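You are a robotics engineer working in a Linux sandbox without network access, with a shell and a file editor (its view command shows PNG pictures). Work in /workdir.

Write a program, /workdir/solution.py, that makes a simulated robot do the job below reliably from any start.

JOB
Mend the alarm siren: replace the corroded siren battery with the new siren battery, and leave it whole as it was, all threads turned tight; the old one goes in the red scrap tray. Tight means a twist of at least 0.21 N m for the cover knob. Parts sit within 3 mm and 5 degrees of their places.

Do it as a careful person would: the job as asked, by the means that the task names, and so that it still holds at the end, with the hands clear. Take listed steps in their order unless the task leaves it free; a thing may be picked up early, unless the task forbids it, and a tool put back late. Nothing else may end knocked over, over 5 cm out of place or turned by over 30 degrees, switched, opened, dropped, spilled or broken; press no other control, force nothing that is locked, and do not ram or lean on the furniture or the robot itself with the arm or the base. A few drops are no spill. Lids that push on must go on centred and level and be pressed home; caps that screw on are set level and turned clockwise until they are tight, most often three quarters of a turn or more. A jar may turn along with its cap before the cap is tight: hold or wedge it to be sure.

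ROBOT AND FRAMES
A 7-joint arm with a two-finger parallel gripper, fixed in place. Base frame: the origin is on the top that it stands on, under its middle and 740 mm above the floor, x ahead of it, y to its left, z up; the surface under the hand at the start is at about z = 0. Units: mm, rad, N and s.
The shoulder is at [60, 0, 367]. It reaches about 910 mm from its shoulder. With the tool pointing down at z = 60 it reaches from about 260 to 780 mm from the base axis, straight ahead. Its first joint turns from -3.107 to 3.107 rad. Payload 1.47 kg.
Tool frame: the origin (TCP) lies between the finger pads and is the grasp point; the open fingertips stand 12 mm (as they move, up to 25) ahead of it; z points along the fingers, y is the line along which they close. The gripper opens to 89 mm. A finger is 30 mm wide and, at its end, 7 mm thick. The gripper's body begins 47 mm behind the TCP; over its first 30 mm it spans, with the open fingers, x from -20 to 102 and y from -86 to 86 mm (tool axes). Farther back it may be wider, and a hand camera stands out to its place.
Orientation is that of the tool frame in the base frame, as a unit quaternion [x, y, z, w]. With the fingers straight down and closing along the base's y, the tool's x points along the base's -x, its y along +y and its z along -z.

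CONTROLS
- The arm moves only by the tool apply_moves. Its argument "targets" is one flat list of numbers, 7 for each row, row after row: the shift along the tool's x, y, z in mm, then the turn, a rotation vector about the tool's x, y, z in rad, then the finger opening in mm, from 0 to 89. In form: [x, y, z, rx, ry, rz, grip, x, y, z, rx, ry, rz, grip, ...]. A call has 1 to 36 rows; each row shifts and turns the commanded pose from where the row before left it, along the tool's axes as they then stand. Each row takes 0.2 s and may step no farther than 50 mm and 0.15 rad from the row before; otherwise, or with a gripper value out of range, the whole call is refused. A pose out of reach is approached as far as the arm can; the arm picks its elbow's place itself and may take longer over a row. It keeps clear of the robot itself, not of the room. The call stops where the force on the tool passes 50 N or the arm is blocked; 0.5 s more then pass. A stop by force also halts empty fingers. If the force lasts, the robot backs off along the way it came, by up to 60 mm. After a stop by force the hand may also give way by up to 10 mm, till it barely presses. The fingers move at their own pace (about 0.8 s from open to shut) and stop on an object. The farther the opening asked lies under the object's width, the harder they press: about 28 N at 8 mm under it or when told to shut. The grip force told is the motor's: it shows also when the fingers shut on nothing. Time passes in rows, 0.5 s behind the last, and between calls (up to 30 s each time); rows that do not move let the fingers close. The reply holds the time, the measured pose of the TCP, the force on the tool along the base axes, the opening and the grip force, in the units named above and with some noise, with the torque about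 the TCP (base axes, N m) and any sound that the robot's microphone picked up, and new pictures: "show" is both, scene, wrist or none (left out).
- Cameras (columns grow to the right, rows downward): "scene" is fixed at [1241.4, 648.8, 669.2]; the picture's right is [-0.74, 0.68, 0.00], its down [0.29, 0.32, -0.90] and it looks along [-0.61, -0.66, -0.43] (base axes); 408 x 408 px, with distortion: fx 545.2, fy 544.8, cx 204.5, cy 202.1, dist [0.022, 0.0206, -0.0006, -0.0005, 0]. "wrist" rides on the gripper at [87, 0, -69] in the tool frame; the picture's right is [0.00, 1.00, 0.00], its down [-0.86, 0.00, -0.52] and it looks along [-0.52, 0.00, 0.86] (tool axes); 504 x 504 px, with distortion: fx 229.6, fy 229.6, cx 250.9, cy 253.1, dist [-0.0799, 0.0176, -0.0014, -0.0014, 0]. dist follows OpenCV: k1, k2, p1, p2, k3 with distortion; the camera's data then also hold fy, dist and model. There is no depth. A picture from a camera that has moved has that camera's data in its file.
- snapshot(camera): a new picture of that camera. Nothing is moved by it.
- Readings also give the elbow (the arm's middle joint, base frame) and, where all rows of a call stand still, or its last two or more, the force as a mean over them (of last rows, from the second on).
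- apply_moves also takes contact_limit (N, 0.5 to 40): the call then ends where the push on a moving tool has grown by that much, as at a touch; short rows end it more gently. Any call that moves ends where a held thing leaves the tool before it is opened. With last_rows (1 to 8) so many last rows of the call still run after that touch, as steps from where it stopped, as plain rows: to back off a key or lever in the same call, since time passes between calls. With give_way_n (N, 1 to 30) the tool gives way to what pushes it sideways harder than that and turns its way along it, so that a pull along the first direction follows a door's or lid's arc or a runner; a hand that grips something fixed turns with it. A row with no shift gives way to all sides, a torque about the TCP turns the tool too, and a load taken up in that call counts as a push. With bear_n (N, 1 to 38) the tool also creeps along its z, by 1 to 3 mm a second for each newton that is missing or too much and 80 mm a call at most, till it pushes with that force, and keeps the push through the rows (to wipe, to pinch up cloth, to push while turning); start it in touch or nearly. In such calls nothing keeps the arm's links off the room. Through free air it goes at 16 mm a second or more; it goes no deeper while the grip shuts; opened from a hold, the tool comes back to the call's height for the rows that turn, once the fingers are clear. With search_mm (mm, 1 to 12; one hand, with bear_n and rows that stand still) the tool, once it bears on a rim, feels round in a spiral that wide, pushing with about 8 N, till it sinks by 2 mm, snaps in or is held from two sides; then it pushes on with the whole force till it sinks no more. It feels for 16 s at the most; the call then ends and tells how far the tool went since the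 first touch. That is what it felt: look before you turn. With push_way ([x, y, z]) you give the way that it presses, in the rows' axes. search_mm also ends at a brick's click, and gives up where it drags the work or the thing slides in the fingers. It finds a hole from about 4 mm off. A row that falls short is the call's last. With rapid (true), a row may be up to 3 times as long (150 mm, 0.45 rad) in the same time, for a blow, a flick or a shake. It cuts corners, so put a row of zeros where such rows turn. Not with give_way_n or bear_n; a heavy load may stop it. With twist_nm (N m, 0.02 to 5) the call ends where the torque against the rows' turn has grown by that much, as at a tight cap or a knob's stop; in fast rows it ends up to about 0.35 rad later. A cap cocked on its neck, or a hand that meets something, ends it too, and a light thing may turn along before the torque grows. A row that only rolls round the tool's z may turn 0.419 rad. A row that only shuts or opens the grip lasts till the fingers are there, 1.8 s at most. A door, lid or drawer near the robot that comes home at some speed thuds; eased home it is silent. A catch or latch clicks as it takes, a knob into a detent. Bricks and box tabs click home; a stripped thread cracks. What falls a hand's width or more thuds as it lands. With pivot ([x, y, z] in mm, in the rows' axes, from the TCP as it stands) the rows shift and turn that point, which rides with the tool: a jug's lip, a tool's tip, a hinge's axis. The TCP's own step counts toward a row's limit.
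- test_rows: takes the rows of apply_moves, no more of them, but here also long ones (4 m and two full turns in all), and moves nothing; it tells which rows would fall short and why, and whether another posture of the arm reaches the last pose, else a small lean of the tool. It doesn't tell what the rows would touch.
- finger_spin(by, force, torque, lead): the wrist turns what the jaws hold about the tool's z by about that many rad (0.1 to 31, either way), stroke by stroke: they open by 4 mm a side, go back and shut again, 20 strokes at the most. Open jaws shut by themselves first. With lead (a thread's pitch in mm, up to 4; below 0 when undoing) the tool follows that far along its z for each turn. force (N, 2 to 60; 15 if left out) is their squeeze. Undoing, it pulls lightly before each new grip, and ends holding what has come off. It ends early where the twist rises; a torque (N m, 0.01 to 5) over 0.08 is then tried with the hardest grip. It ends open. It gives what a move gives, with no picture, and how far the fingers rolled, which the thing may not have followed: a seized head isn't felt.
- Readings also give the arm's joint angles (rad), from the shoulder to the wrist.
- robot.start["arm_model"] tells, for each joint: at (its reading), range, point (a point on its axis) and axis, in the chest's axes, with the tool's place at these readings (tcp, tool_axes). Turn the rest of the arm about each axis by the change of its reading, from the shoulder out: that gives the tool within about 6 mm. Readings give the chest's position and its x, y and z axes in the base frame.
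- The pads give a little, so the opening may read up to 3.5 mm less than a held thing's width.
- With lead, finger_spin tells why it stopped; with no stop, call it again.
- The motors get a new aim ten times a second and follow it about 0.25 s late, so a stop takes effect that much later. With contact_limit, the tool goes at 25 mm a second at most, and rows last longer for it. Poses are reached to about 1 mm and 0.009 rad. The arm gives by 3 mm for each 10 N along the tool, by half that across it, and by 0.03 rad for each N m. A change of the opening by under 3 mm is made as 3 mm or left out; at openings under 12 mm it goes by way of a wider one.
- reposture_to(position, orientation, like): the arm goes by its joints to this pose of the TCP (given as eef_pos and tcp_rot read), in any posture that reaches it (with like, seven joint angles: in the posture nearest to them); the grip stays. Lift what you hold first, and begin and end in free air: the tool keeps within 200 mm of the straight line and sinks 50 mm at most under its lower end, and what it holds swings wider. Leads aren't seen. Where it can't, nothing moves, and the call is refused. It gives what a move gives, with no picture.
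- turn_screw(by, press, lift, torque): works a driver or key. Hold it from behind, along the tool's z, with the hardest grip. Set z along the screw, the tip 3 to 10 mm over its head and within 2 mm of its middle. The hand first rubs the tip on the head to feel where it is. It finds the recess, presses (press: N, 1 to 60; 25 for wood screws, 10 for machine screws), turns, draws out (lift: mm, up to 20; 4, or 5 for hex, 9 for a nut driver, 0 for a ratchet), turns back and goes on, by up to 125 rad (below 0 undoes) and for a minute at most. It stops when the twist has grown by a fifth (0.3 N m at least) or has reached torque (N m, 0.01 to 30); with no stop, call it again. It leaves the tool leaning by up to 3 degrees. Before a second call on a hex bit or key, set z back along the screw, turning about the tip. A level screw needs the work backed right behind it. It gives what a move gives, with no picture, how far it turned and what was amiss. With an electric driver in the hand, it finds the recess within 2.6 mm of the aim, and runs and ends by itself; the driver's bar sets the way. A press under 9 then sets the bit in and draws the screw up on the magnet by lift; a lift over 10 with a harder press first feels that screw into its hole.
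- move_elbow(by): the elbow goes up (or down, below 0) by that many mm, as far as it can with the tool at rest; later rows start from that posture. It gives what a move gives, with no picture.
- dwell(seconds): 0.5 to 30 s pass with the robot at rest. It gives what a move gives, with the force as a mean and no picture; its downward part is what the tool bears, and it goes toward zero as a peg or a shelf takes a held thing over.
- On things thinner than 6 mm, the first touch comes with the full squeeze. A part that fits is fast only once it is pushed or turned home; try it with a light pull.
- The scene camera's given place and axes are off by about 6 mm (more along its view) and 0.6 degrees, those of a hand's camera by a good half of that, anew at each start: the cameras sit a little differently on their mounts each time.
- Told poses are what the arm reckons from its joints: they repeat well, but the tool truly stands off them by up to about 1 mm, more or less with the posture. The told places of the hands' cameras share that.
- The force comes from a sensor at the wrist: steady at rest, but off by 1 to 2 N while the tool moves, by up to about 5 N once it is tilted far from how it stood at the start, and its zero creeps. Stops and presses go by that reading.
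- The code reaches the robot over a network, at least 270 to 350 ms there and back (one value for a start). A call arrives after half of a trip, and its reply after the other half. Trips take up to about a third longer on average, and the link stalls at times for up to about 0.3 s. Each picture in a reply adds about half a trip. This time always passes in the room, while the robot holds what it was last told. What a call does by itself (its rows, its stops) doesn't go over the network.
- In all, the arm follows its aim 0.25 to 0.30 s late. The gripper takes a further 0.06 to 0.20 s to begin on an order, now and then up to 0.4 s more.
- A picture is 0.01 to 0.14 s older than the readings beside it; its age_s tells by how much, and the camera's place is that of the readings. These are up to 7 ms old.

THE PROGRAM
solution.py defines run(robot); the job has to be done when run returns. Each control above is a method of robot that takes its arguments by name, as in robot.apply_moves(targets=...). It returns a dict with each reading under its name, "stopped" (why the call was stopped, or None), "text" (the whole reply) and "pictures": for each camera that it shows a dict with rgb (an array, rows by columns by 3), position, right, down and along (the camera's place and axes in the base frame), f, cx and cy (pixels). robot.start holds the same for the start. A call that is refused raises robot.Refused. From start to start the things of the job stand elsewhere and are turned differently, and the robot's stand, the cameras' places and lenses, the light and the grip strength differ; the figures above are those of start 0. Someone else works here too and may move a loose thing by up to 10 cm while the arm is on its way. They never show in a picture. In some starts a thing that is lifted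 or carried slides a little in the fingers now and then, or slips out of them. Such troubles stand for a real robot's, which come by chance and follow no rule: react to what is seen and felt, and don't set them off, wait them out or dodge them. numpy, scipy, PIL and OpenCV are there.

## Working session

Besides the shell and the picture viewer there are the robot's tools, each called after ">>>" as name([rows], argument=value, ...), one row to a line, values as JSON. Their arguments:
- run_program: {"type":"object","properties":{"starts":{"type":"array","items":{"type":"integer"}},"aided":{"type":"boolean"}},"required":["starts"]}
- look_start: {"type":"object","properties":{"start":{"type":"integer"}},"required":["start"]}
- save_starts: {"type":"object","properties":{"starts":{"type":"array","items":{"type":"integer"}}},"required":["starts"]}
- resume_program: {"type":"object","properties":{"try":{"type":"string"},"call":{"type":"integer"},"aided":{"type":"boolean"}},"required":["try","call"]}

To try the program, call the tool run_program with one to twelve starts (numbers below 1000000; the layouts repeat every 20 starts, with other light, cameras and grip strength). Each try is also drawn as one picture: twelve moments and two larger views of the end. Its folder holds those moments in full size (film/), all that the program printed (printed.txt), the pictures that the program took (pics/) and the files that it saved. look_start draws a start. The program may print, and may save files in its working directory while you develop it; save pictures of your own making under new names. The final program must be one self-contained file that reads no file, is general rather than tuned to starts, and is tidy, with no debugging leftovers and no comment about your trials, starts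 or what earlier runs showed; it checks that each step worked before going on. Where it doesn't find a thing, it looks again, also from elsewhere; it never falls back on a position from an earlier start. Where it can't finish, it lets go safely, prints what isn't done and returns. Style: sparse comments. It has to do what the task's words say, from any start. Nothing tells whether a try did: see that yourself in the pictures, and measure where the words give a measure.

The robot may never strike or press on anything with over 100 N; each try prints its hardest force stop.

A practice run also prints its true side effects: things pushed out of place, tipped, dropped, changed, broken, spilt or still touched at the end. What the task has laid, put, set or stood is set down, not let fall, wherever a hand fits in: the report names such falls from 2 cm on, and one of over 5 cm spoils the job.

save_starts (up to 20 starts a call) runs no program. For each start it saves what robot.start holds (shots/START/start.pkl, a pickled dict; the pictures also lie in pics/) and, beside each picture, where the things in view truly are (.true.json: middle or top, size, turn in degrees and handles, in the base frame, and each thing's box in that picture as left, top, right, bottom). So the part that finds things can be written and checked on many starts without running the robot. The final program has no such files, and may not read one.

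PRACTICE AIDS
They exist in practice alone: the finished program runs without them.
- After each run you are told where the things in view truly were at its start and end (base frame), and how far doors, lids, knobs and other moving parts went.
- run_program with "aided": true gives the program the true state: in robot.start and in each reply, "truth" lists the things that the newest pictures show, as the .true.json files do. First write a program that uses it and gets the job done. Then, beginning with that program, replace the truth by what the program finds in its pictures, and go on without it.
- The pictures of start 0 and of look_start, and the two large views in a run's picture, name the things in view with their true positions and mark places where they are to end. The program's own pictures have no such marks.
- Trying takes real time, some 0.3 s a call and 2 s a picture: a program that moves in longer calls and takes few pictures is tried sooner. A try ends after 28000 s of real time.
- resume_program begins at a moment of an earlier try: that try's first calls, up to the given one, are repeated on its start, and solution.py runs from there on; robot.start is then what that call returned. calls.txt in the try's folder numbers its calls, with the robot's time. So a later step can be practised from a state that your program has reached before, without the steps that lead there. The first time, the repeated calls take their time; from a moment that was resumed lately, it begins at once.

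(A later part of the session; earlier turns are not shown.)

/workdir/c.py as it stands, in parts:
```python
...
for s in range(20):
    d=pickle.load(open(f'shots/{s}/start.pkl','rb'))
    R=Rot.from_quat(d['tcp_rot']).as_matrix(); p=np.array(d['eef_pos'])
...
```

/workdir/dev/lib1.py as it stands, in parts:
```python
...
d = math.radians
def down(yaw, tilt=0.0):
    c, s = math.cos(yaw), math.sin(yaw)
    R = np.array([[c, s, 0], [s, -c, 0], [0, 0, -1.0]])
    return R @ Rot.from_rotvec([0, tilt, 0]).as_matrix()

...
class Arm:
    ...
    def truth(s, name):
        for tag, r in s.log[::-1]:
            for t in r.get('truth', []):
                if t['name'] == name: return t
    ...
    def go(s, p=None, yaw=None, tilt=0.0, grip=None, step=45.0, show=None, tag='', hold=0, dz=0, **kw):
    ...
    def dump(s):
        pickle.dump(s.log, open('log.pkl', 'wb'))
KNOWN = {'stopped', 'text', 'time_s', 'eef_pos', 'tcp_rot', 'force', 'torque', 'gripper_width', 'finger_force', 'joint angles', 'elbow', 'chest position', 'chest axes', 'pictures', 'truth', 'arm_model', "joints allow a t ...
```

>>> resume_program(try="008_start0", call=57, aided=true)

```text
start 0: the program ran to its end; ended at 458 s after 38 calls; force stops 0; side effects: sr battery is still touched; picture: runs/009_start0/film.png
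truly, at the start (base frame, mm): new siren battery middle [597.0, -183.0, 22.0], turned -51.0 degrees; siren cover middle [400.0, -210.0, 59.0], turned 180.0 degrees; cover knob middle [338.0, -210.0, 85.0], turned 180.0 degrees; scrap top [740.0, -210.0, 4.0], turned 180.0 degrees; leaflet middle [343.0, -475.0, 133.0], turned -164.0 degrees
truly, at the end (base frame, mm): new siren battery middle [459.0, -206.0, 59.0], turned -177.0 degrees; siren cover middle [449.0, -20.0, 43.0], turned -180.0 degrees; cover knob middle [311.0, -60.0, 9.0], turned 180.0 degrees; corroded siren battery middle [740.0, -212.0, 26.0], turned -180.0 degrees; scrap top [740.0, -210.0, 4.0], turned 180.0 degrees; leaflet middle [343.0, -475.0, 133.0], turned -164.0 degrees; red scrap tray middle [740.0, -210.0, 15.0], turned 180.0 degrees
(0, 0, 0) from [455.0, -212.0, 62.0] stop [ 454.9 -210.4   58.3] [-0.4 -0.2 -1.1] [455.0, -212.0, 38.0] -180.0 0
(1.5, 0, 0) from [456.0, -211.0, 62.0] stop [ 456.1 -210.5   73.2] [-0.3 -0.1 -1.1] search [ 455.6 -210.9   58. ] [-0.4  0.   1.2] stopped in row 5: it sank and bears again, or is held from two sides; the commanded pose is now the measured one [455.0, -212.0, 38.0] -180.0 0
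(3, 0, 0) from [458.0, -211.0, 62.0] stop [ 457.9 -210.    73.7] [-0.2 -0.1 -1.1] search [ 455.1 -211.3   57.9] [-0.5 -0.1  0.6] stopped in row 5: it sank and bears again, or is held from two sides; the commanded pose is now the measured one [455.0, -212.0, 38.0] -180.0 0
(-3, 0, 0) from [452.0, -211.0, 62.0] stop [ 452.9 -210.4   72.7] [-0.5 -0.3  0.8] search [ 455.2 -210.5   57.8] [-1.  -0.1  0.4] stopped in row 5: it sank and bears again, or is held from two sides; the commanded pose is now the measured one [455.0, -212.0, 38.0] 180.0 0
(0, 1.5, 0) from [455.0, -210.0, 62.0] stop [ 455.2 -209.9   70.8] [-0.2 -3.1 -1.3] search [ 455.3 -210.9   57.4] [0.1 5.5 3.6] : [[1.0, 0.0, 0.0], [0.0, 1.0, 0.0], [0.0, 0.0, 1.0]] [455.0, -213.0, 38.0] 180.0 1
(0, 3, 0) from [453.0, -214.0, 62.0] stop [ 454.4 -212.6   72.1] [-0.6 -0.1  0.6] search [ 455.7 -210.6   57.3] [-0.2 -0.2  0.9] stopped in row 5: it sank and bears again, or is held from two sides; the commanded pose is now the measured one [456.0, -212.0, 38.0] 180.0 0
(0, -1.5, 0) from [455.0, -212.0, 63.0] stop [ 455.4 -210.8   57. ] [-0.7  1.1  0.5] [455.0, -213.0, 38.0] 180.0 0
(0, -3, 0) from [455.0, -215.0, 62.0] stop [ 455.4 -212.6   72.2] [-0.5  0.1  0.8] search [ 454.3 -209.8   57.1] [ 0.4 -0.8  0.7] stopped in row 5: it sank and bears again, or is held from two sides; the commanded pose is now the measured one [454.0, -211.0, 38.0] 180.0 0
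(0, 0, 3) from [455.0, -212.0, 64.0] stop [ 455.5 -210.5   71.7] [-0.5 -0.3  0.8] search [ 455.3 -210.6   57.3] [-0.5  0.4  0.7] stopped in row 5: it sank and bears again, or is held from two sides; the commanded pose is now the measured one [455.0, -213.0, 38.0] 180.0 0
(0, 0, 6) from [455.0, -213.0, 62.0] stop [ 455.  -211.    72.3] [-0.8  0.   0.6] search [ 456.8 -208.4   71.5] [-5.8 -4.9  7.8] : [[1.0, 0.0, 0.0001], [0.0, 1.0, 0.0], [-0.0001, 0.0, 1.0]] [457.0, -210.0, 53.0] -178.0 1
```

```bash
cd /workdir; R=$(ls -d runs/* | tail -1); head -c 1500 $R/printed.txt; cat > dev/e8.py <<'E'
def run(robot):
    a = Arm(robot)
    a.say = lambda tag='': None
    a.cR = down(0)
    for dx, dy, dw in ((0,0,0),(1.5,0,0),(3,0,0),(-3,0,0),(0,1.5,0),(0,3,0),(0,-3,0),(0,0,1.5),(0,0,3)):
        a.go([399.3+dx, -210+dy, 125], d(dw))
        t = a.truth('siren cover'); p0 = a.p.copy()
        a.go([399.3+dx, -210+dy, 95], step=2, contact_limit=5)
        print((dx,dy,dw), 'from', t['centre'], 'stop', a.p, a.F, a.last['torque'], end=' ')
        if a.p[2] > 103:
            a.go(hold=4, bear_n=8, search_mm=4)
            print('search', a.p, a.F, a.last['text'].split('chest axes')[1].split('\n', 1)[-1][:200], end=' ')
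        t = a.truth('siren cover'); print(t['centre'], t['yaw'], t['tilt'])
        a.go(dz=125-a.cp[2], step=6)
    a.dump()
E
cat dev/lib1.py dev/e8.py > solution.py
```

```text
(0, 0, 0) from [455.0, -212.0, 62.0] stop [ 454.9 -210.4   58.3] [-0.4 -0.2 -1.1] [455.0, -212.0, 38.0] -180.0 0
(1.5, 0, 0) from [456.0, -211.0, 62.0] stop [ 456.1 -210.5   73.2] [-0.3 -0.1 -1.1] search [ 455.6 -210.9   58. ] [-0.4  0.   1.2] stopped in row 5: it sank and bears again, or is held from two sides; the commanded pose is now the measured one [455.0, -212.0, 38.0] -180.0 0
(3, 0, 0) from [458.0, -211.0, 62.0] stop [ 457.9 -210.    73.7] [-0.2 -0.1 -1.1] search [ 455.1 -211.3   57.9] [-0.5 -0.1  0.6] stopped in row 5: it sank and bears again, or is held from two sides; the commanded pose is now the measured one [455.0, -212.0, 38.0] -180.0 0
(-3, 0, 0) from [452.0, -211.0, 62.0] stop [ 452.9 -210.4   72.7] [-0.5 -0.3  0.8] search [ 455.2 -210.5   57.8] [-1.  -0.1  0.4] stopped in row 5: it sank and bears again, or is held from two sides; the commanded pose is now the measured one [455.0, -212.0, 38.0] 180.0 0
(0, 1.5, 0) from [455.0, -210.0, 62.0] stop [ 455.2 -209.9   70.8] [-0.2 -3.1 -1.3] search [ 455.3 -210.9   57.4] [0.1 5.5 3.6] : [[1.0, 0.0, 0.0], [0.0, 1.0, 0.0], [0.0, 0.0, 1.0]] [455.0, -213.0, 38.0] 180.0 1
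(0, 3, 0) from [453.0, -214.0, 62.0] stop [ 454.4 -212.6   72.1] [-0.6 -0.1  0.6] search [ 455.7 -210.6   57.3] [-0.2 -0.2  0.9] stopped in row 5: it sank and bears again, or is held from two sides; the commanded pose is now the measured one [456.0, -212.0, 38.0] 180.0 0
(0, -1.5, 0) from [455.0, -212.0, 63.0] stop [ 455.4 -210.8   57. ] [-0.7  1.1  0.
```

>>> resume_program(try="008_start0", call=71, aided=true)

```text
start 0: the program ran to its end; ended at 421 s after 32 calls; force stops 0; side effects: sr cover is still touched; picture: runs/010_start0/film.png
truly, at the start (base frame, mm): new siren battery middle [597.0, -183.0, 22.0], turned -51.0 degrees; siren cover middle [400.0, -210.0, 59.0], turned 180.0 degrees; cover knob middle [338.0, -210.0, 85.0], turned 180.0 degrees; scrap top [740.0, -210.0, 4.0], turned 180.0 degrees; leaflet middle [343.0, -475.0, 133.0], turned -164.0 degrees
truly, at the end (base frame, mm): siren cover middle [400.0, -209.0, 84.0], turned -180.0 degrees; cover knob middle [311.0, -60.0, 9.0], turned 180.0 degrees; corroded siren battery middle [740.0, -212.0, 26.0], turned -180.0 degrees; scrap top [740.0, -210.0, 4.0], turned 180.0 degrees; leaflet middle [343.0, -475.0, 133.0], turned -164.0 degrees; red scrap tray middle [740.0, -210.0, 15.0], turned 180.0 degrees
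(0, 0, 0) from [400.0, -211.0, 83.0] stop [ 399.8 -210.8  101.7] [-0.4 -0.1 -1.4] [0.01, -0.05, 0.01] [400.0, -211.0, 59.0] -180.0 0
(1.5, 0, 0) from [401.0, -210.0, 83.0] stop [ 400.6 -210.6  102.1] [-0.8  0.6 -1.7] [-0.08, -0.02, 0.01] [401.0, -210.0, 60.0] 180.0 0
(3, 0, 0) from [403.0, -210.0, 83.0] stop [ 402.8 -211.1  116.9] [ 0.1 -0.3 -1.2] [0.01, 0.07, 0.02] search [ 399.7 -210.5  101.5] [-0.3 -0.3 -1.8] stopped in row 5: it sank and bears again, or is held from two sides; the commanded pose is now the measured one [401.0, -210.0, 59.0] -180.0 0
(-3, 0, 0) from [397.0, -210.0, 83.0] stop [ 396.2 -210.4  116. ] [ 0.  -0.2 -1.9] [0.03, 0.01, 0.01] search [ 398.9 -211.1  101. ] [-0.9  0.2 -0.1] stopped in row 5: it sank and bears again, or is held from two sides; the commanded pose is now the measured one [400.0, -211.0, 59.0] -180.0 0
(0, 1.5, 0) from [400.0, -208.0, 83.0] stop [ 399.8 -209.1  102.5] [ 0.3 -2.1 -1.5] [-0.07, -0.14, 0.01] [400.0, -209.0, 61.0] 180.0 1
(0, 3, 0) from [400.0, -206.0, 83.0] stop [ 400.1 -206.4  115.4] [-0.2  0.  -1.6] [-0.01, -0.04, 0.02] search [ 399.1 -209.9  100.4] [-0.5 -0.1 -1.1] stopped in row 5: it sank and bears again, or is held from two sides; the commanded pose is now the measured one [400.0, -210.0, 59.0] -180.0 0
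(0, -3, 0) from [400.0, -213.0, 83.0] stop [ 399.4 -213.   115.8] [ 0.1 -0.4 -1.4] [0.05, 0.01, 0.01] search [ 398.9 -211.   100.3] [-0.1  0.3 -1.8] stopped in row 5: it sank and bears again, or is held from two sides; the commanded pose is now the measured one [400.0, -211.0, 59.0] 180.0 0
(0, 0, 1.5) from [400.0, -210.0, 84.0] stop [ 399.3 -210.1  101.5] [ 0.4 -0.5 -2.4] [-0.04, -0.08, -0.24] [400.0, -210.0, 60.0] -179.0 1
(0, 0, 3) from [399.0, -210.0, 85.0] stop [ 399.2 -209.1  114. ] [-0.4  0.1 -1.6] [-0.01, -0.03, 0.0] search [ 399.  -208.9  100.6] [-0.9 -1.  -0.7] stopped in row 5: it sank and bears again, or is held from two sides; the commanded pose is now the measured one [400.0, -209.0, 59.0] 180.0 0
```

```bash
cd /workdir; R=$(ls -d runs/* | tail -1); head -c 900 $R/printed.txt; cat > dev/e9.py <<'E'
def run(robot):
    a = Arm(robot)
    a.say = lambda tag='': None
    a.cR = down(0)
    for dx, dy in ((0,0),(0.8,0),(-0.8,0),(0,0.8),(0,-0.8),(1.5,0),(0,-1.5),(2.5,0),(0,3.5)):
        a.go([338+dx, -210+dy, 122], 0)
        t = a.truth('cover knob'); p0 = a.p.copy()
        a.go([338+dx, -210+dy, 103], step=1, contact_limit=4)
        print((dx,dy), 'from', p0, 'stop', a.p, a.F, end=' ')
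        a.go(hold=4, bear_n=5, search_mm=3)
        print('search', a.p, a.F, a.last['text'].split('chest axes')[1].split('\n', 1)[-1][-110:].replace('\n', '|'), end=' ')
        t = a.truth('cover knob'); print(t['centre'], t['tilt'])
        a.go(dz=122-a.cp[2], step=6)
    a.dump()
E
cat dev/lib1.py dev/e9.py > solution.py
```

```text
(0, 0, 0) from [400.0, -211.0, 83.0] stop [ 399.8 -210.8  101.7] [-0.4 -0.1 -1.4] [0.01, -0.05, 0.01] [400.0, -211.0, 59.0] -180.0 0
(1.5, 0, 0) from [401.0, -210.0, 83.0] stop [ 400.6 -210.6  102.1] [-0.8  0.6 -1.7] [-0.08, -0.02, 0.01] [401.0, -210.0, 60.0] 180.0 0
(3, 0, 0) from [403.0, -210.0, 83.0] stop [ 402.8 -211.1  116.9] [ 0.1 -0.3 -1.2] [0.01, 0.07, 0.02] search [ 399.7 -210.5  101.5] [-0.3 -0.3 -1.8] stopped in row 5: it sank and bears again, or is held from two sides; the commanded pose is now the measured one [401.0, -210.0, 59.0] -180.0 0
(-3, 0, 0) from [397.0, -210.0, 83.0] stop [ 396.2 -210.4  116. ] [ 0.  -0.2 -1.9] [0.03, 0.01, 0.01] search [ 398.9 -211.1  101. ] [-0.9  0.2 -0.1] stopped in row 5: it sank and bears again, or is held from two sides; the commanded pose is now the measured one [400.0, -211.0, 59.0] -180.0 0
(0, 1.5, 0) from [400.0, -208.0, 83.0] stop [ 3
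```

>>> resume_program(try="008_start0", call=83, aided=true)

```text
start 0: the program ran to its end; ended at 511 s after 36 calls; force stops 0; side effects: sr knob is still touched; picture: runs/011_start0/film.png
truly, at the start (base frame, mm): new siren battery middle [597.0, -183.0, 22.0], turned -51.0 degrees; siren cover middle [400.0, -210.0, 59.0], turned 180.0 degrees; cover knob middle [338.0, -210.0, 85.0], turned 180.0 degrees; scrap top [740.0, -210.0, 4.0], turned 180.0 degrees; leaflet middle [343.0, -475.0, 133.0], turned -164.0 degrees
truly, at the end (base frame, mm): siren cover middle [401.0, -211.0, 59.0], turned -180.0 degrees; cover knob middle [338.0, -200.0, 104.0], turned -178.0 degrees; corroded siren battery middle [740.0, -212.0, 26.0], turned -180.0 degrees; scrap top [740.0, -210.0, 4.0], turned 180.0 degrees; leaflet middle [343.0, -475.0, 133.0], turned -164.0 degrees; red scrap tray middle [740.0, -210.0, 15.0], turned 180.0 degrees
(0, 0) from [ 338.6 -211.1  122.1] stop [ 338.1 -210.8  113. ] [-0.6 -0.4  0.5] search [ 337.4 -210.2  108.7] [-0.3 -1.3  0.5] opped in row 5: it sank and bears again, or is held from two sides; the commanded pose is now the measured one [338.0, -210.0, 91.0] 0
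(0.8, 0) from [ 338.8 -210.   121.6] stop [ 338.  -210.1  112.9] [-1.1 -0.2  0.2] search [ 336.9 -210.4  108.4] [0.4 0.1 1.1] opped in row 5: it sank and bears again, or is held from two sides; the commanded pose is now the measured one [338.0, -210.0, 91.0] 1
(-0.8, 0) from [ 337.2 -210.6  121.9] stop [ 337.7 -210.3  108.2] [0.6 0.4 1.5] search [ 338.5 -210.6  108.2] [-7.9  3.8  9.6] : [[1.0, 0.0, 0.0001], [0.0, 1.0, -0.0001], [-0.0001, 0.0001, 1.0]] [338.0, -210.0, 91.0] 1
(0, 0.8) from [ 342.6 -212.   120.8] stop [ 342.6 -212.1  114. ] [-0.2 -0.1  1. ] search [ 345.8 -214.6  109.2] [0.9 0.6 1.3] opped in row 5: it sank and bears again, or is held from two sides; the commanded pose is now the measured one [346.0, -215.0, 92.0] 0
(0, -0.8) from [ 337.7 -210.7  121.6] stop [ 337.8 -210.8  112.7] [-0.1  0.1  0.4] search [ 337.6 -210.3  108.1] [0.5 0.2 1. ] opped in row 5: it sank and bears again, or is held from two sides; the commanded pose is now the measured one [338.0, -210.0, 91.0] 0
(1.5, 0) from [ 339.  -210.   121.7] stop [ 338.3 -210.1  112.9] [-0.3  0.   1.1] search [ 337.9 -210.1  108.3] [-0.3 -0.3  0.8] opped in row 5: it sank and bears again, or is held from two sides; the commanded pose is now the measured one [338.0, -210.0, 91.0] 0
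(0, -1.5) from [ 338.  -211.8  121.6] stop [ 338.2 -211.1  113. ] [-0.2  0.3  0.3] search [ 337.9 -210.7  108.2] [-0.3  2.8  6.8] : [[1.0, 0.0, 0.0001], [0.0, 1.0, -0.0001], [-0.0001, 0.0001, 1.0]] [338.0, -210.0, 91.0] 0
(2.5, 0) from [ 339.6 -209.7  119.6] stop [ 338.6 -210.2  112.8] [-0.6  0.   0.5] search [ 337.7 -209.6  108. ] [-1.2 -6.9  2.8] : [[1.0, 0.0, 0.0], [0.0, 1.0, 0.0], [0.0, 0.0, 1.0]] [338.0, -210.0, 91.0] 0
(0, 3.5) from [ 337.1 -202.6  120.2] stop [ 337.7 -202.7  114.3] [-0.9 -0.2  0.3] search [ 338.  -200.4  109.1] [-0.6  0.3  0.9] opped in row 5: it sank and bears again, or is held from two sides; the commanded pose is now the measured one [338.0, -200.0, 92.0] 1
```

```bash
cd /workdir; R=$(ls -d runs/* | tail -1); head -c 900 $R/printed.txt
```

```text
(0, 0) from [ 338.6 -211.1  122.1] stop [ 338.1 -210.8  113. ] [-0.6 -0.4  0.5] search [ 337.4 -210.2  108.7] [-0.3 -1.3  0.5] opped in row 5: it sank and bears again, or is held from two sides; the commanded pose is now the measured one [338.0, -210.0, 91.0] 0
(0.8, 0) from [ 338.8 -210.   121.6] stop [ 338.  -210.1  112.9] [-1.1 -0.2  0.2] search [ 336.9 -210.4  108.4] [0.4 0.1 1.1] opped in row 5: it sank and bears again, or is held from two sides; the commanded pose is now the measured one [338.0, -210.0, 91.0] 1
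(-0.8, 0) from [ 337.2 -210.6  121.9] stop [ 337.7 -210.3  108.2] [0.6 0.4 1.5] search [ 338.5 -210.6  108.2] [-7.9  3.8  9.6] : [[1.0, 0.0, 0.0001], [0.0, 1.0, -0.0001], [-0.0001, 0.0001, 1.0]] [338.0, -210.0, 91.0] 1
(0, 0.8) from [ 342.6 -212.   120.8] stop [ 342.6 -212.1  114. ] [-0.2 -0.1  1. ] search [ 345.8 -214.6  109.2] [0.9 0.6 1.3] opped in row 5: it sank and bear
```

```bash
cd /workdir; df -h . | tail -1; cat > dev/ortho.py <<'E'
import pickle,json,numpy as np,cv2
def proj(p,X):
    d=X-p['position']; z=d@p['along']; x=d@p['right']/z; y=d@p['down']/z
    k1,k2,p1,p2,k3=p['dist']; r=x*x+y*y; g=1+r*(k1+r*k2)
    return np.stack([p['f']*(x*g+2*p1*x*y+p2*(r+2*x*x))+p['cx'],p['fy']*(y*g+p1*(r+2*y*y)+2*p2*x*y)+p['cy']],-1),(z>0)&(r<3)
out=[]
for s in (0,2,3,4,5,6,10,12,13,15):
    d=pickle.load(open(f'shots/{s}/start.pkl','rb'))
    xs=np.arange(1000,-200,-3.); ys=np.arange(750,-750,-3.)
    X=np.stack(np.broadcast_arrays(xs[:,None],ys[None,:],0.),-1)
    im=np.zeros(X.shape,np.uint8)
    for c in ('wrist','scene'):
        p=d['pictures'][c]; uv,ok=proj(p,X); n=p['rgb'].shape[0]
        ok&=(uv>0).all(-1)&(uv<n-1).all(-1)
        if c=='wrist': ok&=uv[...,1]<290
        r=cv2.remap(p['rgb'],uv[...,0].astype('f'),uv[...,1].astype('f'),cv2.INTER_LINEAR); im[ok]=r[ok]
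    c=(int((750-0)/3),int((1000-60)/3))
    for r in (300,500,720): cv2.circle(im,c,int(r/3),(0,255,255),1)
    cv2.putText(im,str(s),(5,20),0,0.7,(255,255,255),2)
    out.append(cv2.resize(im,None,fx=.75,fy=.75,interpolation=cv2.INTER_AREA))
cv2.imwrite('pics/a.png',np.vstack([np.hstack(out[:5]),np.hstack(out[5:])])[...,::-1])
E
python3 dev/ortho.py
```

```text
/dev/vda        252G  1.5G   80G   2% /
```

View /workdir/pics/a.png

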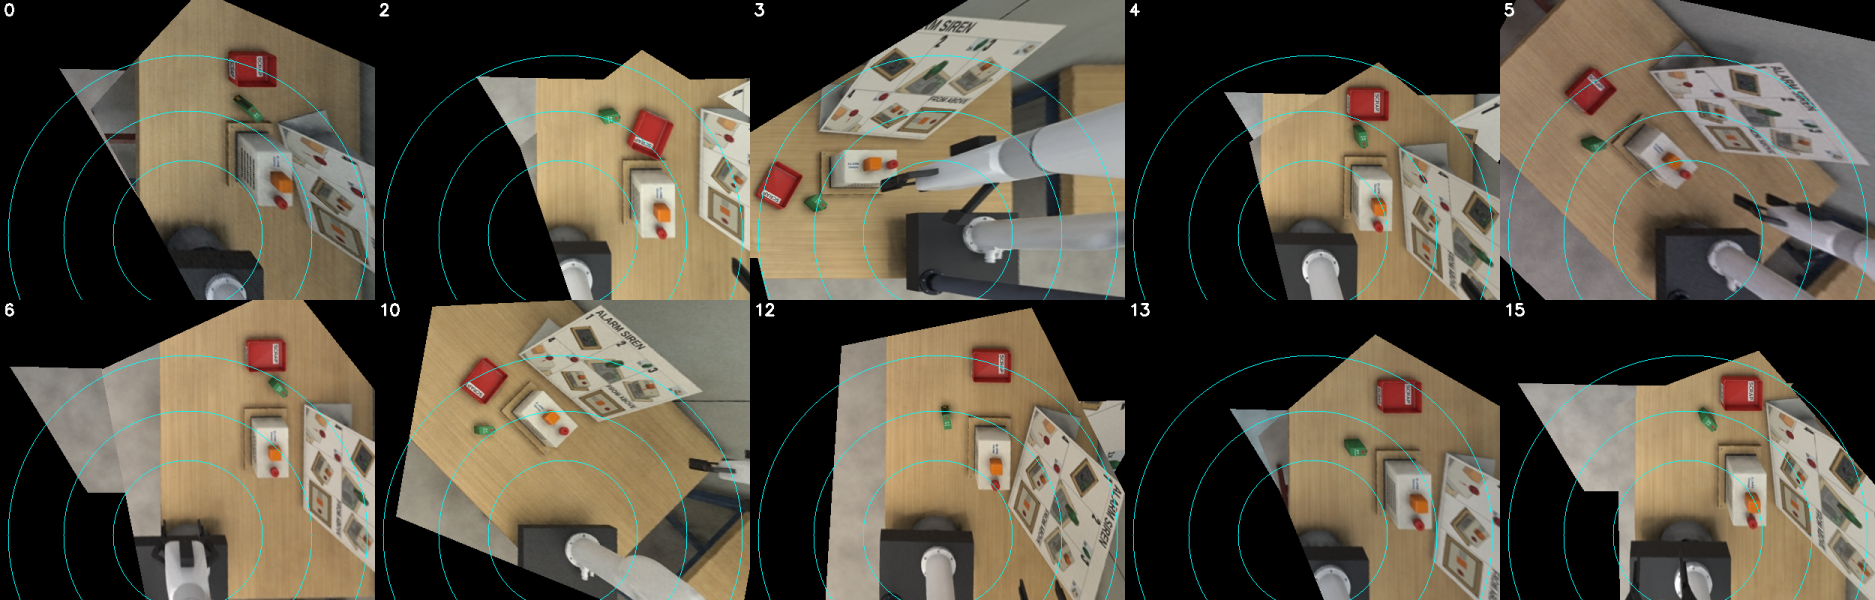

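```bash
cd /workdir; cat > dev/p0_head.py <<'E'
"""Replaces the siren's battery: knob off, cover off, swap, cover on, knob tight.

Lengths are in mm and angles in rad. A pose is a 4 x 4 matrix. The siren's frame lies on the table
under the middle of the cover, with x toward the knob.
"""
import math

import cv2
import numpy as np
from scipy.optimize import least_squares
from scipy.spatial.transform import Rotation

E
cat > dev/p2_geo.py <<'E'
class Trouble(Exception):
    """A step that could not be done."""


def wrap(angle):
    return (angle + math.pi) % (2 * math.pi) - math.pi


def pose(at=(0, 0, 0), turn=(0, 0, 0)):
    T = np.eye(4)
    T[:3, :3] = cv2.Rodrigues(np.array(turn, float))[0]
    T[:3, 3] = at
    return T


def flat(x, y, z=0.0, yaw=0.0):
    return pose((x, y, z), (0, 0, yaw))


def hang(at, yaw, lean=(0, 0, 0)):
    """Tool pose with the fingers down and x along yaw, then leant by a level rotation vector."""
    return pose(at, lean) @ flat(0, 0, 0, yaw) @ np.diag([1.0, -1.0, -1.0, 1.0])


def yaw_and_lean(T):
    axis = np.cross([0, 0, -1.0], T[:3, 2])
    sine = np.linalg.norm(axis)
    lean = axis / max(sine, 1e-9) * math.atan2(sine, -T[2, 2])
    x = pose(turn=-lean)[:3, :3] @ T[:3, 0]
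    return math.atan2(x[1], x[0]), lean


def yaw_of(T):
    return math.atan2(T[1, 0], T[0, 0])


def tilt_of(T):
    return math.acos(np.clip(T[2, 2], -1, 1))


def rotvec(T):
    return Rotation.from_matrix(T[:3, :3]).as_rotvec()


def carry(T, points):
    return np.asarray(points, float) @ T[:3, :3].T + T[:3, 3]


def inv(T):
    return np.linalg.inv(T)


def at_height(T, z):
    T = T.copy()
    T[2, 3] = z
    return T


def apart(A, B):
    return float(np.linalg.norm(A[:2, 3] - B[:2, 3]))


E
cat > dev/p6_arm.py <<'E'
class Arm:
    """Turns poses into rows and keeps track of the commanded pose, which rows count from."""

    def __init__(self, robot):
        self.robot = robot
        start = robot.start
        self.shoulder = np.add(start["chest position"], start["arm_model"]["point"][1])
        self.read(start)
        self.aim = self.tool.copy()
        self.grip = OPEN

    def read(self, reply):
        self.reply = reply
        self.tool = pose(reply["eef_pos"], Rotation.from_quat(reply["tcp_rot"]).as_rotvec())
        self.force = np.array(reply.get("mean force", reply["force"]))
        self.width = reply["gripper_width"]
        self.stopped = reply["stopped"]

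    def bearing(self, at):
        return math.atan2(at[1] - self.shoulder[1], at[0] - self.shoulder[0])

    def radius(self, at):
        return math.hypot(at[0] - self.shoulder[0], at[1] - self.shoulder[1])

    def wrist_turn(self, at, yaw):
        """The wrist's turn from the middle of its range, which ends short of half a turn."""
        return wrap(yaw - self.bearing(at))

    def lean_for(self, at):
        """The least outward lean that brings a point within reach."""
        for lean in np.arange(0, 0.9, 0.02):
            s, c = math.sin(lean), math.cos(lean)
            out = self.radius(at) - WRIST[0] * s - WRIST[1] * c
            up = at[2] + WRIST[0] * c - WRIST[1] * s - self.shoulder[2]
            if math.hypot(out, up) < WRIST_REACH:
                break
        b = self.bearing(at)
        return lean * np.array([math.sin(b), -math.cos(b), 0])

    def over(self, xy, z, yaw):
        at = (xy[0], xy[1], z)
        return hang(at, yaw, self.lean_for(at))

    def path(self, goal, step):
        a, b = self.aim[:3, 3], goal[:3, 3]
        (yaw_a, lean_a), (yaw_b, lean_b) = yaw_and_lean(self.aim), yaw_and_lean(goal)
        turn = wrap(yaw_b - yaw_a)
        joint = self.reply["joint angles"][6]
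        ends = wrap(self.wrist_turn(a, yaw_a) + joint) - joint + turn - wrap(self.bearing(b) - self.bearing(a))
        if abs(ends) > math.pi and abs(turn) > 0.1:
            turn -= math.copysign(2 * math.pi, ends)
        count = max(1, math.ceil(np.linalg.norm(b - a) / step),
                    math.ceil((abs(turn) + np.linalg.norm(lean_b - lean_a)) / 0.14))
        return [hang(a + f * (b - a), yaw_a + f * turn, lean_a + f * (lean_b - lean_a))
                for f in np.arange(1, count + 1) / count]

    def send(self, poses, **options):
        rows = []
        for T in poses:
            change = inv(self.aim) @ T
            rows += [*change[:3, 3], *rotvec(change), self.grip]
            self.aim = T
        self.read(self.robot.apply_moves(targets=[float(v) for v in rows], **options))

    def move(self, goal, grip=None, step=45.0, rest=0, **options):
        """Goes straight to a pose. False if something stopped the tool on the way."""
        if grip is not None:
            self.grip = grip
        origin = self.aim[:3, 3]
        poses = self.path(goal, step) + [goal] * rest
        show = options.pop("show", "none")
        for first in range(0, len(poses), 36):
            self.send(poses[first:first + 36], show=show if first + 36 >= len(poses) else "none", **options)
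            if self.stopped:
                break
        miss = inv(self.aim) @ self.tool
        if self.stopped:
            way = goal[:3, 3] - origin
            way = way / max(np.linalg.norm(way), 1e-6)
            self.aim = pose(origin + way * ((self.tool[:3, 3] - origin) @ way), rotvec(goal))
            miss = inv(self.aim) @ self.tool
            if np.linalg.norm(miss[:3, 3]) > 2 or np.linalg.norm(rotvec(miss)) > 0.02:
                self.aim = self.tool.copy()
        elif np.linalg.norm(self.force[:2]) < 2.5:
            trust = 1.0 if np.linalg.norm(miss[:3, 3]) > 1.8 else 0.35
            self.aim = self.aim @ pose(trust * miss[:3, 3], trust * rotvec(miss))
        return not self.stopped

    def reach(self, goal, within=0.5, **options):
        """Moves, then corrects what the joints' play left over."""
        clear = self.move(goal, **options)
        for _ in range(3):
            miss = self.tool[:3, 3] - goal[:3, 3]
            if not clear or np.linalg.norm(miss[:2]) < within:
                break
            self.send([pose(-0.9 * miss) @ self.aim])
            self.aim = pose(self.tool[:3, 3], rotvec(self.aim))
        return clear

    def to_height(self, z, **options):
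        return self.move(at_height(self.aim, z), **options)

    def fingers(self, opening, **options):
        self.grip = opening
        self.send([self.aim], **options)

    def spin(self, **options):
        self.read(self.robot.finger_spin(**options))
        self.aim = self.tool.copy()
        self.grip = 0.0 if self.reply["finger_force"] > 5 else self.width


E
cat > dev/k_tmp.py <<'E'
OPEN = 89.0
WRIST = (247.0, 76.0)
WRIST_REACH = 635.0
E
cat > dev/spy.py <<'E'
import pickle as _pk
class Spy:
    """Development wrapper: logs every call."""
    def __init__(s, robot):
        s._r = robot; s.start = robot.start; s.Refused = robot.Refused; s.log = [('start', {}, robot.start)]; s.tag = ''; s.T = {}; s.note(robot.start)
        s.lines = open('trace.txt', 'w')
    def note(s, rep):
        for t in rep.get('truth', []): s.T[t['name']] = t
    def __getattr__(s, name):
        f = getattr(s._r, name)
        def call(**kw):
            rep = f(**kw); s.log.append((s.tag, dict(kw, call=name), rep)); s.note(rep)
            if 'eef_pos' in rep:
                R = Rotation.from_quat(rep['tcp_rot']).as_matrix()
                o = {k: v for k, v in kw.items() if k != 'targets' and v != 'none'}
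                tr = ' '.join('%s%s/%d/%d' % (t['name'][:3], [int(v) for v in t['centre']], t['yaw'], t['tilt']) for t in rep.get('truth', []) if 'centre' in t and t['name'] != 'leaflet')
                print(len(s.log) - 1, s.tag, 't%.0f' % rep['time_s'], rep['eef_pos'], 'yaw%.1f' % math.degrees(math.atan2(R[1, 0], R[0, 0])), R[:2, 2].round(3).tolist(), 'F', rep['force'], 'Tz', rep['torque'][2], 'w', rep['gripper_width'], rep['finger_force'], 'j7', rep['joint angles'][6], o or '', rep.get('fingers rolled', ''), (rep['stopped'] or '')[:110], '|', tr, *[l for l in rep['text'].split('\n') if l.startswith(('sound', 'heard'))], file=s.lines, flush=True)
            return rep
        return call
    def dump(s):
        _pk.dump(s.log, open('log.pkl', 'wb'))
E
cat > dev/c1.py <<'E'
def run(robot):
    r = Spy(robot)
    try: flow(r)
    except Trouble as e: print('TROUBLE', e)
    finally: r.dump()

def flow(r):
    a = Arm(r); d = math.radians
    def tp(n):
        t = r.T[n]; T = flat(*t['centre'][:2], t['foot_top_z'][0], d(t['yaw']))
        if 'battery' in n: T = T @ flat(0, -2, 0, math.pi / 2)
        return T
    def tag(t): r.tag = t
    def pick_yaw(xy, yaws): return min(yaws, key=lambda y: abs(a.wrist_turn(xy, y)))
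    S = tp('siren cover'); S[2, 3] = 0; c = S[:2, 3]; sy = yaw_of(S); K = S @ flat(62, 0)
    a.to_height(max(330, a.tool[2, 3]))
    tag('survey')
    for u in (135, 45, -45, -135): a.move(a.over(c, 290, a.bearing(c) + d(u)), show='both' if u == 135 else 'wrist')
    tag('calib')
    m = carry(S, (35, 0, 0))
    for u in (-135, -45, 45, 135): a.move(a.over(m, 150, a.bearing(m) + d(u)), show='wrist')
    tray = np.array(r.T['scrap']['top'][:2]); bat = tp('new siren battery')[:2, 3]
    def spot(others, rad):
        best = None
        for x in range(-260, 261, 20):
            for y in range(-320, -100, 20):
                p = carry(S, (x, y, 0))[:2]; rr = a.radius(p)
                if not 330 < rr < 620 or y > -85 - rad[1] - 25: continue
                if any(np.linalg.norm(p - o) < rad[0] + q for o, q in others): continue
                cost = math.hypot(x, y)
                if best is None or cost < best[0]: best = cost, p
        return best[1]
    cs = spot([(tray, 110), (bat, 90)], (115, 60)); ks = spot([(tray, 110), (bat, 70), (cs, 130)], (45, 45))
    def take(n, grip, z, yaws, high):
        for k in range(4):
            tag('look ' + n)
            T = tp(n)
            if r.T[n]['tilt'] > 8: raise Trouble(n + ' tilted %s' % r.T[n])
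            y = pick_yaw(T[:2, 3], [yaw_of(T) + v for v in yaws]) if yaws else a.bearing(T[:2, 3])
            a.to_height(max(high, a.tool[2, 3]), grip=grip)
            a.move(a.over(T[:2, 3], max(high, a.tool[2, 3]), y), show='wrist')
            if apart(tp(n), T) > 2: print('moved', n, T[:2, 3], tp(n)[:2, 3], 'far'); continue
            a.reach(a.over(T[:2, 3], T[2, 3] + z + 42, y)); a.fingers(grip, show='wrist')
            if apart(tp(n), T) > 2: print('moved', n, T[:2, 3], tp(n)[:2, 3], 'near'); continue
            tag('take ' + n)
            a.to_height(T[2, 3] + z, step=6, contact_limit=5)
            a.fingers(0, show='wrist')
            if a.width > 20: return inv(a.tool) @ tp(n)
            print('missed', n, T[:2, 3], tp(n)[:2, 3])
        raise Trouble('take ' + n)
    def bring(n, goal, high, grip, z, yaws, taken=None, fit=False):
        for k in range(4):
            H = taken if taken is not None and k == 0 else take(n, grip, z, yaws, 170)
            tag('carry ' + n)
            def held(w):
                h = inv(a.tool) @ tp(n)
                if a.width < 15 or np.linalg.norm(h[:3, 3] - H[:3, 3]) > 1.8: print('slip', n, w, 'w', a.width, (h[:3, 3] - H[:3, 3]).round(1), r.T[n]['centre'], r.T[n]['tilt'], 'call', len(r.log) - 1, a.stopped)
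                return a.width > 15
            a.to_height(high, step=20, show='wrist')
            if not held('lift'): continue
            def tool_goal():
                G = goal(); h = inv(a.tool) @ tp(n)
                if 'knob' in n: return pose(G[:3, 3] + [0, 0, h[2, 3]]) @ hang((0, 0, 0), a.bearing(G[:2, 3])) @ pose((-h[0, 3] if abs(h[0, 3]) > 1.2 else 0, 0, 0))
                h0 = H.copy(); h0[:3, :3] = np.round(H[:3, :3]); h0[1, 3] = 0; h0[2, 3] = h[2, 3]; h0[0, 3] = h[0, 3] if abs(h[0, 3]) > 1.2 else 0
                T = G @ inv(h0)
                return pose(T[:3, 3], a.lean_for(T[:3, 3] + [0, 0, 20])) @ pose(turn=rotvec(T))
            G = tool_goal()
            U = a.over(G[:2, 3], high, yaw_and_lean(G)[0])
            a.move(U, step=30, show='wrist')
            if not held('carry'): continue
            G = tool_goal()
            a.reach(at_height(G, G[2, 3] + (75 if fit and 'cover' == n[-5:] else 24)), step=20); a.fingers(0, show='wrist')
            if not held('lower'): continue
            tag('set ' + n)
            if fit and 'cover' == n[-5:]: a.reach(at_height(G, G[2, 3] + 24), step=10, contact_limit=5)
            a.to_height(G[2, 3] - 8, step=2, contact_limit=4)
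            if fit and a.tool[2, 3] > G[2, 3] + 2.5:
                print('search', n, (a.tool[:3, 3] - G[:3, 3]).round(1), end=' ')
                a.send([a.aim] * 4, bear_n=6, search_mm=3); a.aim = a.tool.copy(); print((a.tool[:3, 3] - G[:3, 3]).round(1))
            a.fingers(0, show='wrist')
            if not held('set'): continue
            if fit and 'knob' in n: return
            a.fingers(grip); tag('left ' + n)
            a.to_height(a.tool[2, 3] + 42, show='wrist')
            return
        raise Trouble('bring ' + n)
    n = 'cover knob'
    tag('knob'); a.reach(a.over(K[:2, 3], 135, a.bearing(K[:2, 3])), grip=50); a.fingers(50, show='wrist')
    a.to_height(103, step=6, contact_limit=5, show='wrist')
    for i in range(5):
        a.spin(by=-28, force=20, lead=-1.0)
        if a.stopped: break
    a.fingers(0, show='wrist')
    bring(n, lambda: flat(*ks), 150, 50, 26.5, None, taken=inv(a.tool) @ tp(n))
    bring('siren cover', lambda: flat(*cs, 0, sy), 185, 75, 86, (0, math.pi))
    tag('open')
    a.to_height(170)
    B = S @ flat(-55, 0, 16, math.pi / 2)
    a.move(a.over(carry(S, (-10, 0, 0)), 170, pick_yaw(c, [sy, sy + math.pi])), grip=89, show='both')
    def in_tray():
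        t = np.array(r.T['scrap']['top'][:2]); b = a.bearing(t)
        if a.radius(t) > 700: t = t - 20 * np.array([math.cos(b), math.sin(b)])
        h = inv(a.tool) @ tp('corroded siren battery')
        return flat(*t, 4, b + (0 if h[0, 0] > 0 else math.pi))
    bring('corroded siren battery', in_tray, 135, 52, 43, (0, math.pi))
    bring('new siren battery', lambda: B, 135, 55, 43, (0, math.pi), fit=True)
    bring('siren cover', lambda: at_height(S, 16), 185, 75, 86, (0, math.pi), fit=True)
    bring(n, lambda: at_height(K, 82), 150, 50, 26.5, None, fit=True)
    tag('tight')
    for i in range(5):
        a.spin(by=31, force=20, lead=1.0, torque=0.3)
        if a.stopped: break
    a.to_height(140, show='wrist'); a.to_height(220, show='both')
E
cat dev/p0_head.py dev/k_tmp.py dev/p2_geo.py dev/p6_arm.py dev/spy.py dev/c1.py > solution.py
```

```text
(no output)
```

>>> run_program(starts=[1,3,5,6], aided=true)

```text
start 1: the program ran to its end; ended at 573 s after 126 calls; force stops 0; side effects: none; picture: runs/012_start1/film.png
truly, at the start (base frame, mm): new siren battery middle [556.0, -71.0, 22.0], turned -150.0 degrees; siren cover middle [450.0, -260.0, 59.0], turned 180.0 degrees; cover knob middle [388.0, -260.0, 85.0], turned -180.0 degrees; scrap top [722.0, -236.0, 4.0], turned 15.0 degrees; leaflet middle [522.0, -519.0, 133.0], turned -163.0 degrees
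truly, at the end (base frame, mm): siren cover middle [451.0, -260.0, 59.0], turned -180.0 degrees; cover knob middle [388.0, -260.0, 85.0], turned -15.0 degrees; corroded siren battery middle [705.0, -230.0, 26.0], turned -110.0 degrees; scrap top [722.0, -236.0, 4.0], turned 15.0 degrees; leaflet middle [522.0, -519.0, 133.0], turned -163.0 degrees; red scrap tray middle [722.0, -236.0, 15.0], turned 15.0 degrees
slip corroded siren battery carry w 30.0 [0.4 0.5 3.9] [706.0, -231.0, 111.0] 0 call 54 None
slip corroded siren battery lower w 30.0 [0.6 0.1 4. ] [705.0, -230.0, 50.0] 0 call 58 None
slip corroded siren battery set w 30.0 [0.6 0.6 4.2] [706.0, -230.0, 26.0] 0 call 60 None
slip siren cover lift w 0.0 [-0.   0.  77.3] [390.0, 59.0, 43.0] 0 call 87 stopped in row 4: the held thing left the tool; the commanded pose is now the measured one

start 3: the program ran to its end; ended at 568 s after 124 calls; force stops 0; side effects: none; picture: runs/012_start3/film.png
truly, at the start (base frame, mm): new siren battery middle [186.0, 508.0, 22.0], turned 137.0 degrees; siren cover middle [310.0, 350.0, 59.0], turned -90.0 degrees; cover knob middle [310.0, 288.0, 85.0], turned -90.0 degrees; scrap top [257.0, 648.0, 4.0], turned 60.0 degrees; red scrap tray middle [257.0, 648.0, 15.0], turned 60.0 degrees
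truly, at the end (base frame, mm): siren cover middle [310.0, 350.0, 59.0], turned -90.0 degrees; cover knob middle [310.0, 288.0, 85.0], turned 67.0 degrees; corroded siren battery middle [257.0, 650.0, 26.0], turned -17.0 degrees; scrap top [257.0, 648.0, 4.0], turned 60.0 degrees; leaflet middle [557.0, 263.0, 133.0], turned -95.0 degrees; red scrap tray middle [257.0, 648.0, 15.0], turned 60.0 degrees
missed cover knob [ 69. 509.] [ 44. 453.]

start 5: the program ran to its end; ended at 578 s after 115 calls; force stops 0; side effects: none; picture: runs/012_start5/film.png
truly, at the start (base frame, mm): new siren battery middle [433.0, 404.0, 22.0], turned -164.0 degrees; siren cover middle [396.0, 170.0, 59.0], turned -135.0 degrees; cover knob middle [352.0, 126.0, 85.0], turned -135.0 degrees; scrap top [636.0, 410.0, 4.0], turned -135.0 degrees; leaflet middle [615.0, -45.0, 133.0], turned -139.0 degrees; red scrap tray middle [636.0, 410.0, 15.0], turned -135.0 degrees
truly, at the end (base frame, mm): siren cover middle [396.0, 170.0, 59.0], turned -135.0 degrees; cover knob middle [352.0, 126.0, 85.0], turned -154.0 degrees; corroded siren battery middle [621.0, 397.0, 26.0], turned -55.0 degrees; scrap top [636.0, 410.0, 4.0], turned -135.0 degrees; leaflet middle [615.0, -45.0, 133.0], turned -139.0 degrees
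search cover knob [-0.2  0.   3.9] [-1.3 -0.1 -1.1]

start 6: the program ran to its end; ended at 578 s after 119 calls; force stops 0; side effects: none; picture: runs/012_start6/film.png
truly, at the start (base frame, mm): new siren battery middle [665.0, -357.0, 22.0], turned 137.0 degrees; siren cover middle [450.0, -310.0, 59.0], turned 180.0 degrees; cover knob middle [388.0, -310.0, 85.0], turned 180.0 degrees; scrap top [790.0, -310.0, 4.0], turned 180.0 degrees
truly, at the end (base frame, mm): siren cover middle [451.0, -310.0, 59.0], turned 180.0 degrees; cover knob middle [388.0, -310.0, 85.0], turned -29.0 degrees; corroded siren battery middle [782.0, -308.0, 26.0], turned -113.0 degrees; scrap top [790.0, -310.0, 4.0], turned 180.0 degrees; leaflet middle [377.0, -561.0, 133.0], turned 179.0 degrees
slip cover knob lower w 32.0 [-1.8  0.3  0.3] [629.0, -150.0, 32.0] 0 call 21 None
slip corroded siren battery carry w 29.9 [-8.9 -0.1  6.7] [779.0, -305.0, 115.0] 16 call 53 None
slip corroded siren battery lower w 29.9 [-11.5  -0.6   6.9] [787.0, -309.0, 59.0] 20 call 55 None
slip corroded siren battery set w 29.9 [-10.6  -0.4   6.6] [788.0, -310.0, 35.0] 20 call 57 None
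slip siren cover carry w 44.0 [ 0.1 -0.1  5.1] [448.0, -310.0, 137.0] 1 call 86 None
slip siren cover lower w 44.0 [ 0.2 -0.4  3.9] [451.0, -310.0, 135.0] 0 call 89 None
slip siren cover set w 44.0 [ 0.7 -0.1  3.9] [451.0, -310.0, 59.0] 0 call 92 None
moved cover knob [ 629. -150.] [ 699. -122.] near
search cover knob [-0.1  0.1  4.1] [-0.5  1.5 -0.1]
```

```bash
cd /workdir; f(){ sed -n "$2" runs/$1/trace.txt | sed -E "s/\{'show': '(wrist|both)'\}/PIC/; s/Tz [-0-9.]+ //; s/; the commanded.*\|/|/; s/ +/ /g" | cut -c1-260; echo; }; grep -n "look cover knob\|take cover knob" runs/012_start3/trace.txt | head -9 | sed -E "s/Tz.*\| / /" | cut -c1-220; f 012_start1 86,88p;  grep "spin\|lead" runs/012_start6/trace.txt | sed -E "s/\| .*cov/cov/" | cut -c1-250
```

```text
99:99 look cover knob t366 [310.1, 349.5, 170.2] yaw90.0 [0.0, -0.003] F [0.2, 0.3, -0.4]  new[312, 406, 38]/-90/0 sir[310, 350, 59]/-90/0 cov[69, 509, 9]/130/0 cor[257, 650, 26]/-17/0 red[257, 648, 15]/60/0
100:100 look cover knob t368 [68.4, 508.9, 170.8] yaw89.4 [-0.003, 0.0] F [0.1, 0.0, -0.3]  new[312, 406, 38]/-90/0 sir[310, 350, 59]/-90/0 cov[69, 509, 9]/130/0 cor[257, 650, 26]/-17/0 red[257, 648, 15]/60/0
101:101 look cover knob t370 [69.5, 509.1, 68.4] yaw88.9 [-0.003, 0.0] F [0.7, 0.2, -0.4]  new[312, 406, 38]/-90/0 sir[310, 350, 59]/-90/0 cov[69, 509, 9]/130/0 cor[257, 650, 26]/-17/0 red[257, 648, 15]/60/0
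102:102 look cover knob t371 [69.4, 508.7, 68.7] yaw88.9 [-0.003, 0.0] F [0.2, 0.3, -0.5]  new[312, 406, 38]/-90/0 sir[310, 350, 59]/-90/0 cov[69, 509, 9]/130/0 cor[257, 650, 26]/-17/0 red[257, 648, 15]/60/0
103:103 look cover knob t372 [68.2, 509.5, 68.6] yaw88.9 [-0.003, 0.0] F [0.5, 0.2, -0.5]  new[312, 406, 38]/-90/0 sir[310, 350, 59]/-90/0 cov[69, 509, 9]/130/0 cor[257, 650, 26]/-17/0 red[257, 648, 15]/60/0
104:104 look cover knob t374 [69.6, 509.0, 68.6] yaw88.9 [-0.003, 0.0] F [0.2, 0.3, -0.3]  new[312, 406, 38]/-90/0 sir[310, 350, 59]/-90/0 cov[69, 509, 9]/130/0 cor[257, 650, 26]/-17/0 red[257, 648, 15]/60/0
105:105 look cover knob t375 [69.5, 508.9, 68.6] yaw88.9 [-0.003, 0.0] F [0.3, 0.4, -0.3]  new[312, 406, 38]/-90/0 sir[310, 350, 59]/-90/0 cov[69, 509, 9]/130/0 cor[257, 650, 26]/-17/0 red[257, 648, 15]/60/0
106:106 take cover knob t378 [68.6, 508.9, 26.2] yaw88.9 [-0.003, 0.0] F [0.3, 0.3, -0.7]  new[312, 406, 38]/-90/0 sir[310, 350, 59]/-90/0 cov[44, 453, 9]/129/0 cor[257, 650, 26]/-17/0 red[257, 648, 15]/60/0
107:107 take cover knob t379 [68.7, 508.9, 26.3] yaw88.9 [-0.003, 0.0] F [0.4, 0.4, -0.4]  new[312, 406, 38]/-90/0 sir[310, 350, 59]/-90/0 cov[44, 453, 9]/129/0 cor[257, 650, 26]/-17/0 red[257, 648, 15]/60/0
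86 take siren cover t351 [390.0, 59.1, 85.2] yaw-0.2 [-0.004, 0.004] F [-1.0, -0.2, 2.0] w 44.1 27.6 j7 0.469 PIC | new[505, -262, 38]/-180/0 sir[390, 59, 43]/-180/0 cov[670, -80, 9]/26/0 cor[705, -230, 26]/-110/0
87 carry siren cover t353 [389.7, 58.5, 162.5] yaw0.1 [-0.0, 0.006] F [-0.2, 0.0, -0.2] w 0.0 13.2 j7 0.019 PIC stopped in row 4: the held thing left the tool| new[505, -262, 38]/-180/0 sir[390, 59, 43]/179/0 cov[670, -80, 9]/26/0 cor[705, -230, 26]/-110/0
88 look siren cover t355 [389.5, 58.6, 169.9] yaw0.1 [-0.0, 0.004] F [-0.4, -0.1, -0.3] w 75.2 0.0 j7 0.003 | new[505, -262, 38]/-180/0 sir[390, 59, 43]/179/0 cov[670, -80, 9]/26/0 cor[705, -230, 26]/-110/0

14 knob t110 [387.9, -309.9, 105.2] yaw156.2 [0.002, -0.002] F [-0.1, -0.2, 0.1] Tz 0.0 w 47.6 0.1 j7 -2.653 {'by': -28, 'force': 20, 'lead': -1.0} -16.074  cov[388, -310, 87]/20/0 red[790, -310, 15]/180/0
15 knob t184 [389.4, -310.7, 108.7] yaw155.8 [0.013, 0.003] F [-0.4, 0.0, 0.1] Tz 0.0 w 47.6 0.0 j7 -2.655 {'by': -28, 'force': 20, 'lead': -1.0} -15.708  cov[388, -310, 90]/-160/0 red[790, -310, 15]/180/0
16 knob t215 [388.7, -310.3, 115.4] yaw155.8 [0.015, 0.003] F [-0.1, 0.2, -0.3] Tz 0.0 w 32.0 27.9 j7 -2.66 {'by': -28, 'force': 20, 'lead': -1.0} -6.283 it has come off its thread and is still held cov[388, -310, 96]/-160/1 red[790, -310, 15]/180/0
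115 tight t479 [388.2, -310.1, 105.0] yaw166.3 [0.003, 0.006] F [0.1, -0.5, 0.1] Tz -0.01 w 46.4 0.1 j7 3.053 {'by': 31, 'force': 20, 'lead': 1.0, 'torque': 0.3} 18.326  cov[388, -310, 88]/16/0 cor[782, -308, 26]/-113/0 red[790, -310, 15]/180/0
116 tight t540 [388.2, -310.0, 103.4] yaw165.6 [0.004, -0.001] F [0.1, -0.3, 0.5] Tz 0.0 w 45.6 0.0 j7 3.061 {'by': 31, 'force': 20, 'lead': 1.0, 'torque': 0.3} 15.708  cov[388, -310, 85]/-170/0 cor[782, -308, 26]/-113/0 red[790, -310, 15]/180/0
117 tight t575 [389.0, -310.2, 102.3] yaw-4.9 [0.008, 0.002] F [-0.2, -0.2, 0.4] Tz -0.01 w 44.4 0.0 j7 0.089 {'by': 31, 'force': 20, 'lead': 1.0, 'torque': 0.3} 3.822 the twist at the wrist rose to the torque asked for cov[388, -310, 85]/-29/0 cor[7
```

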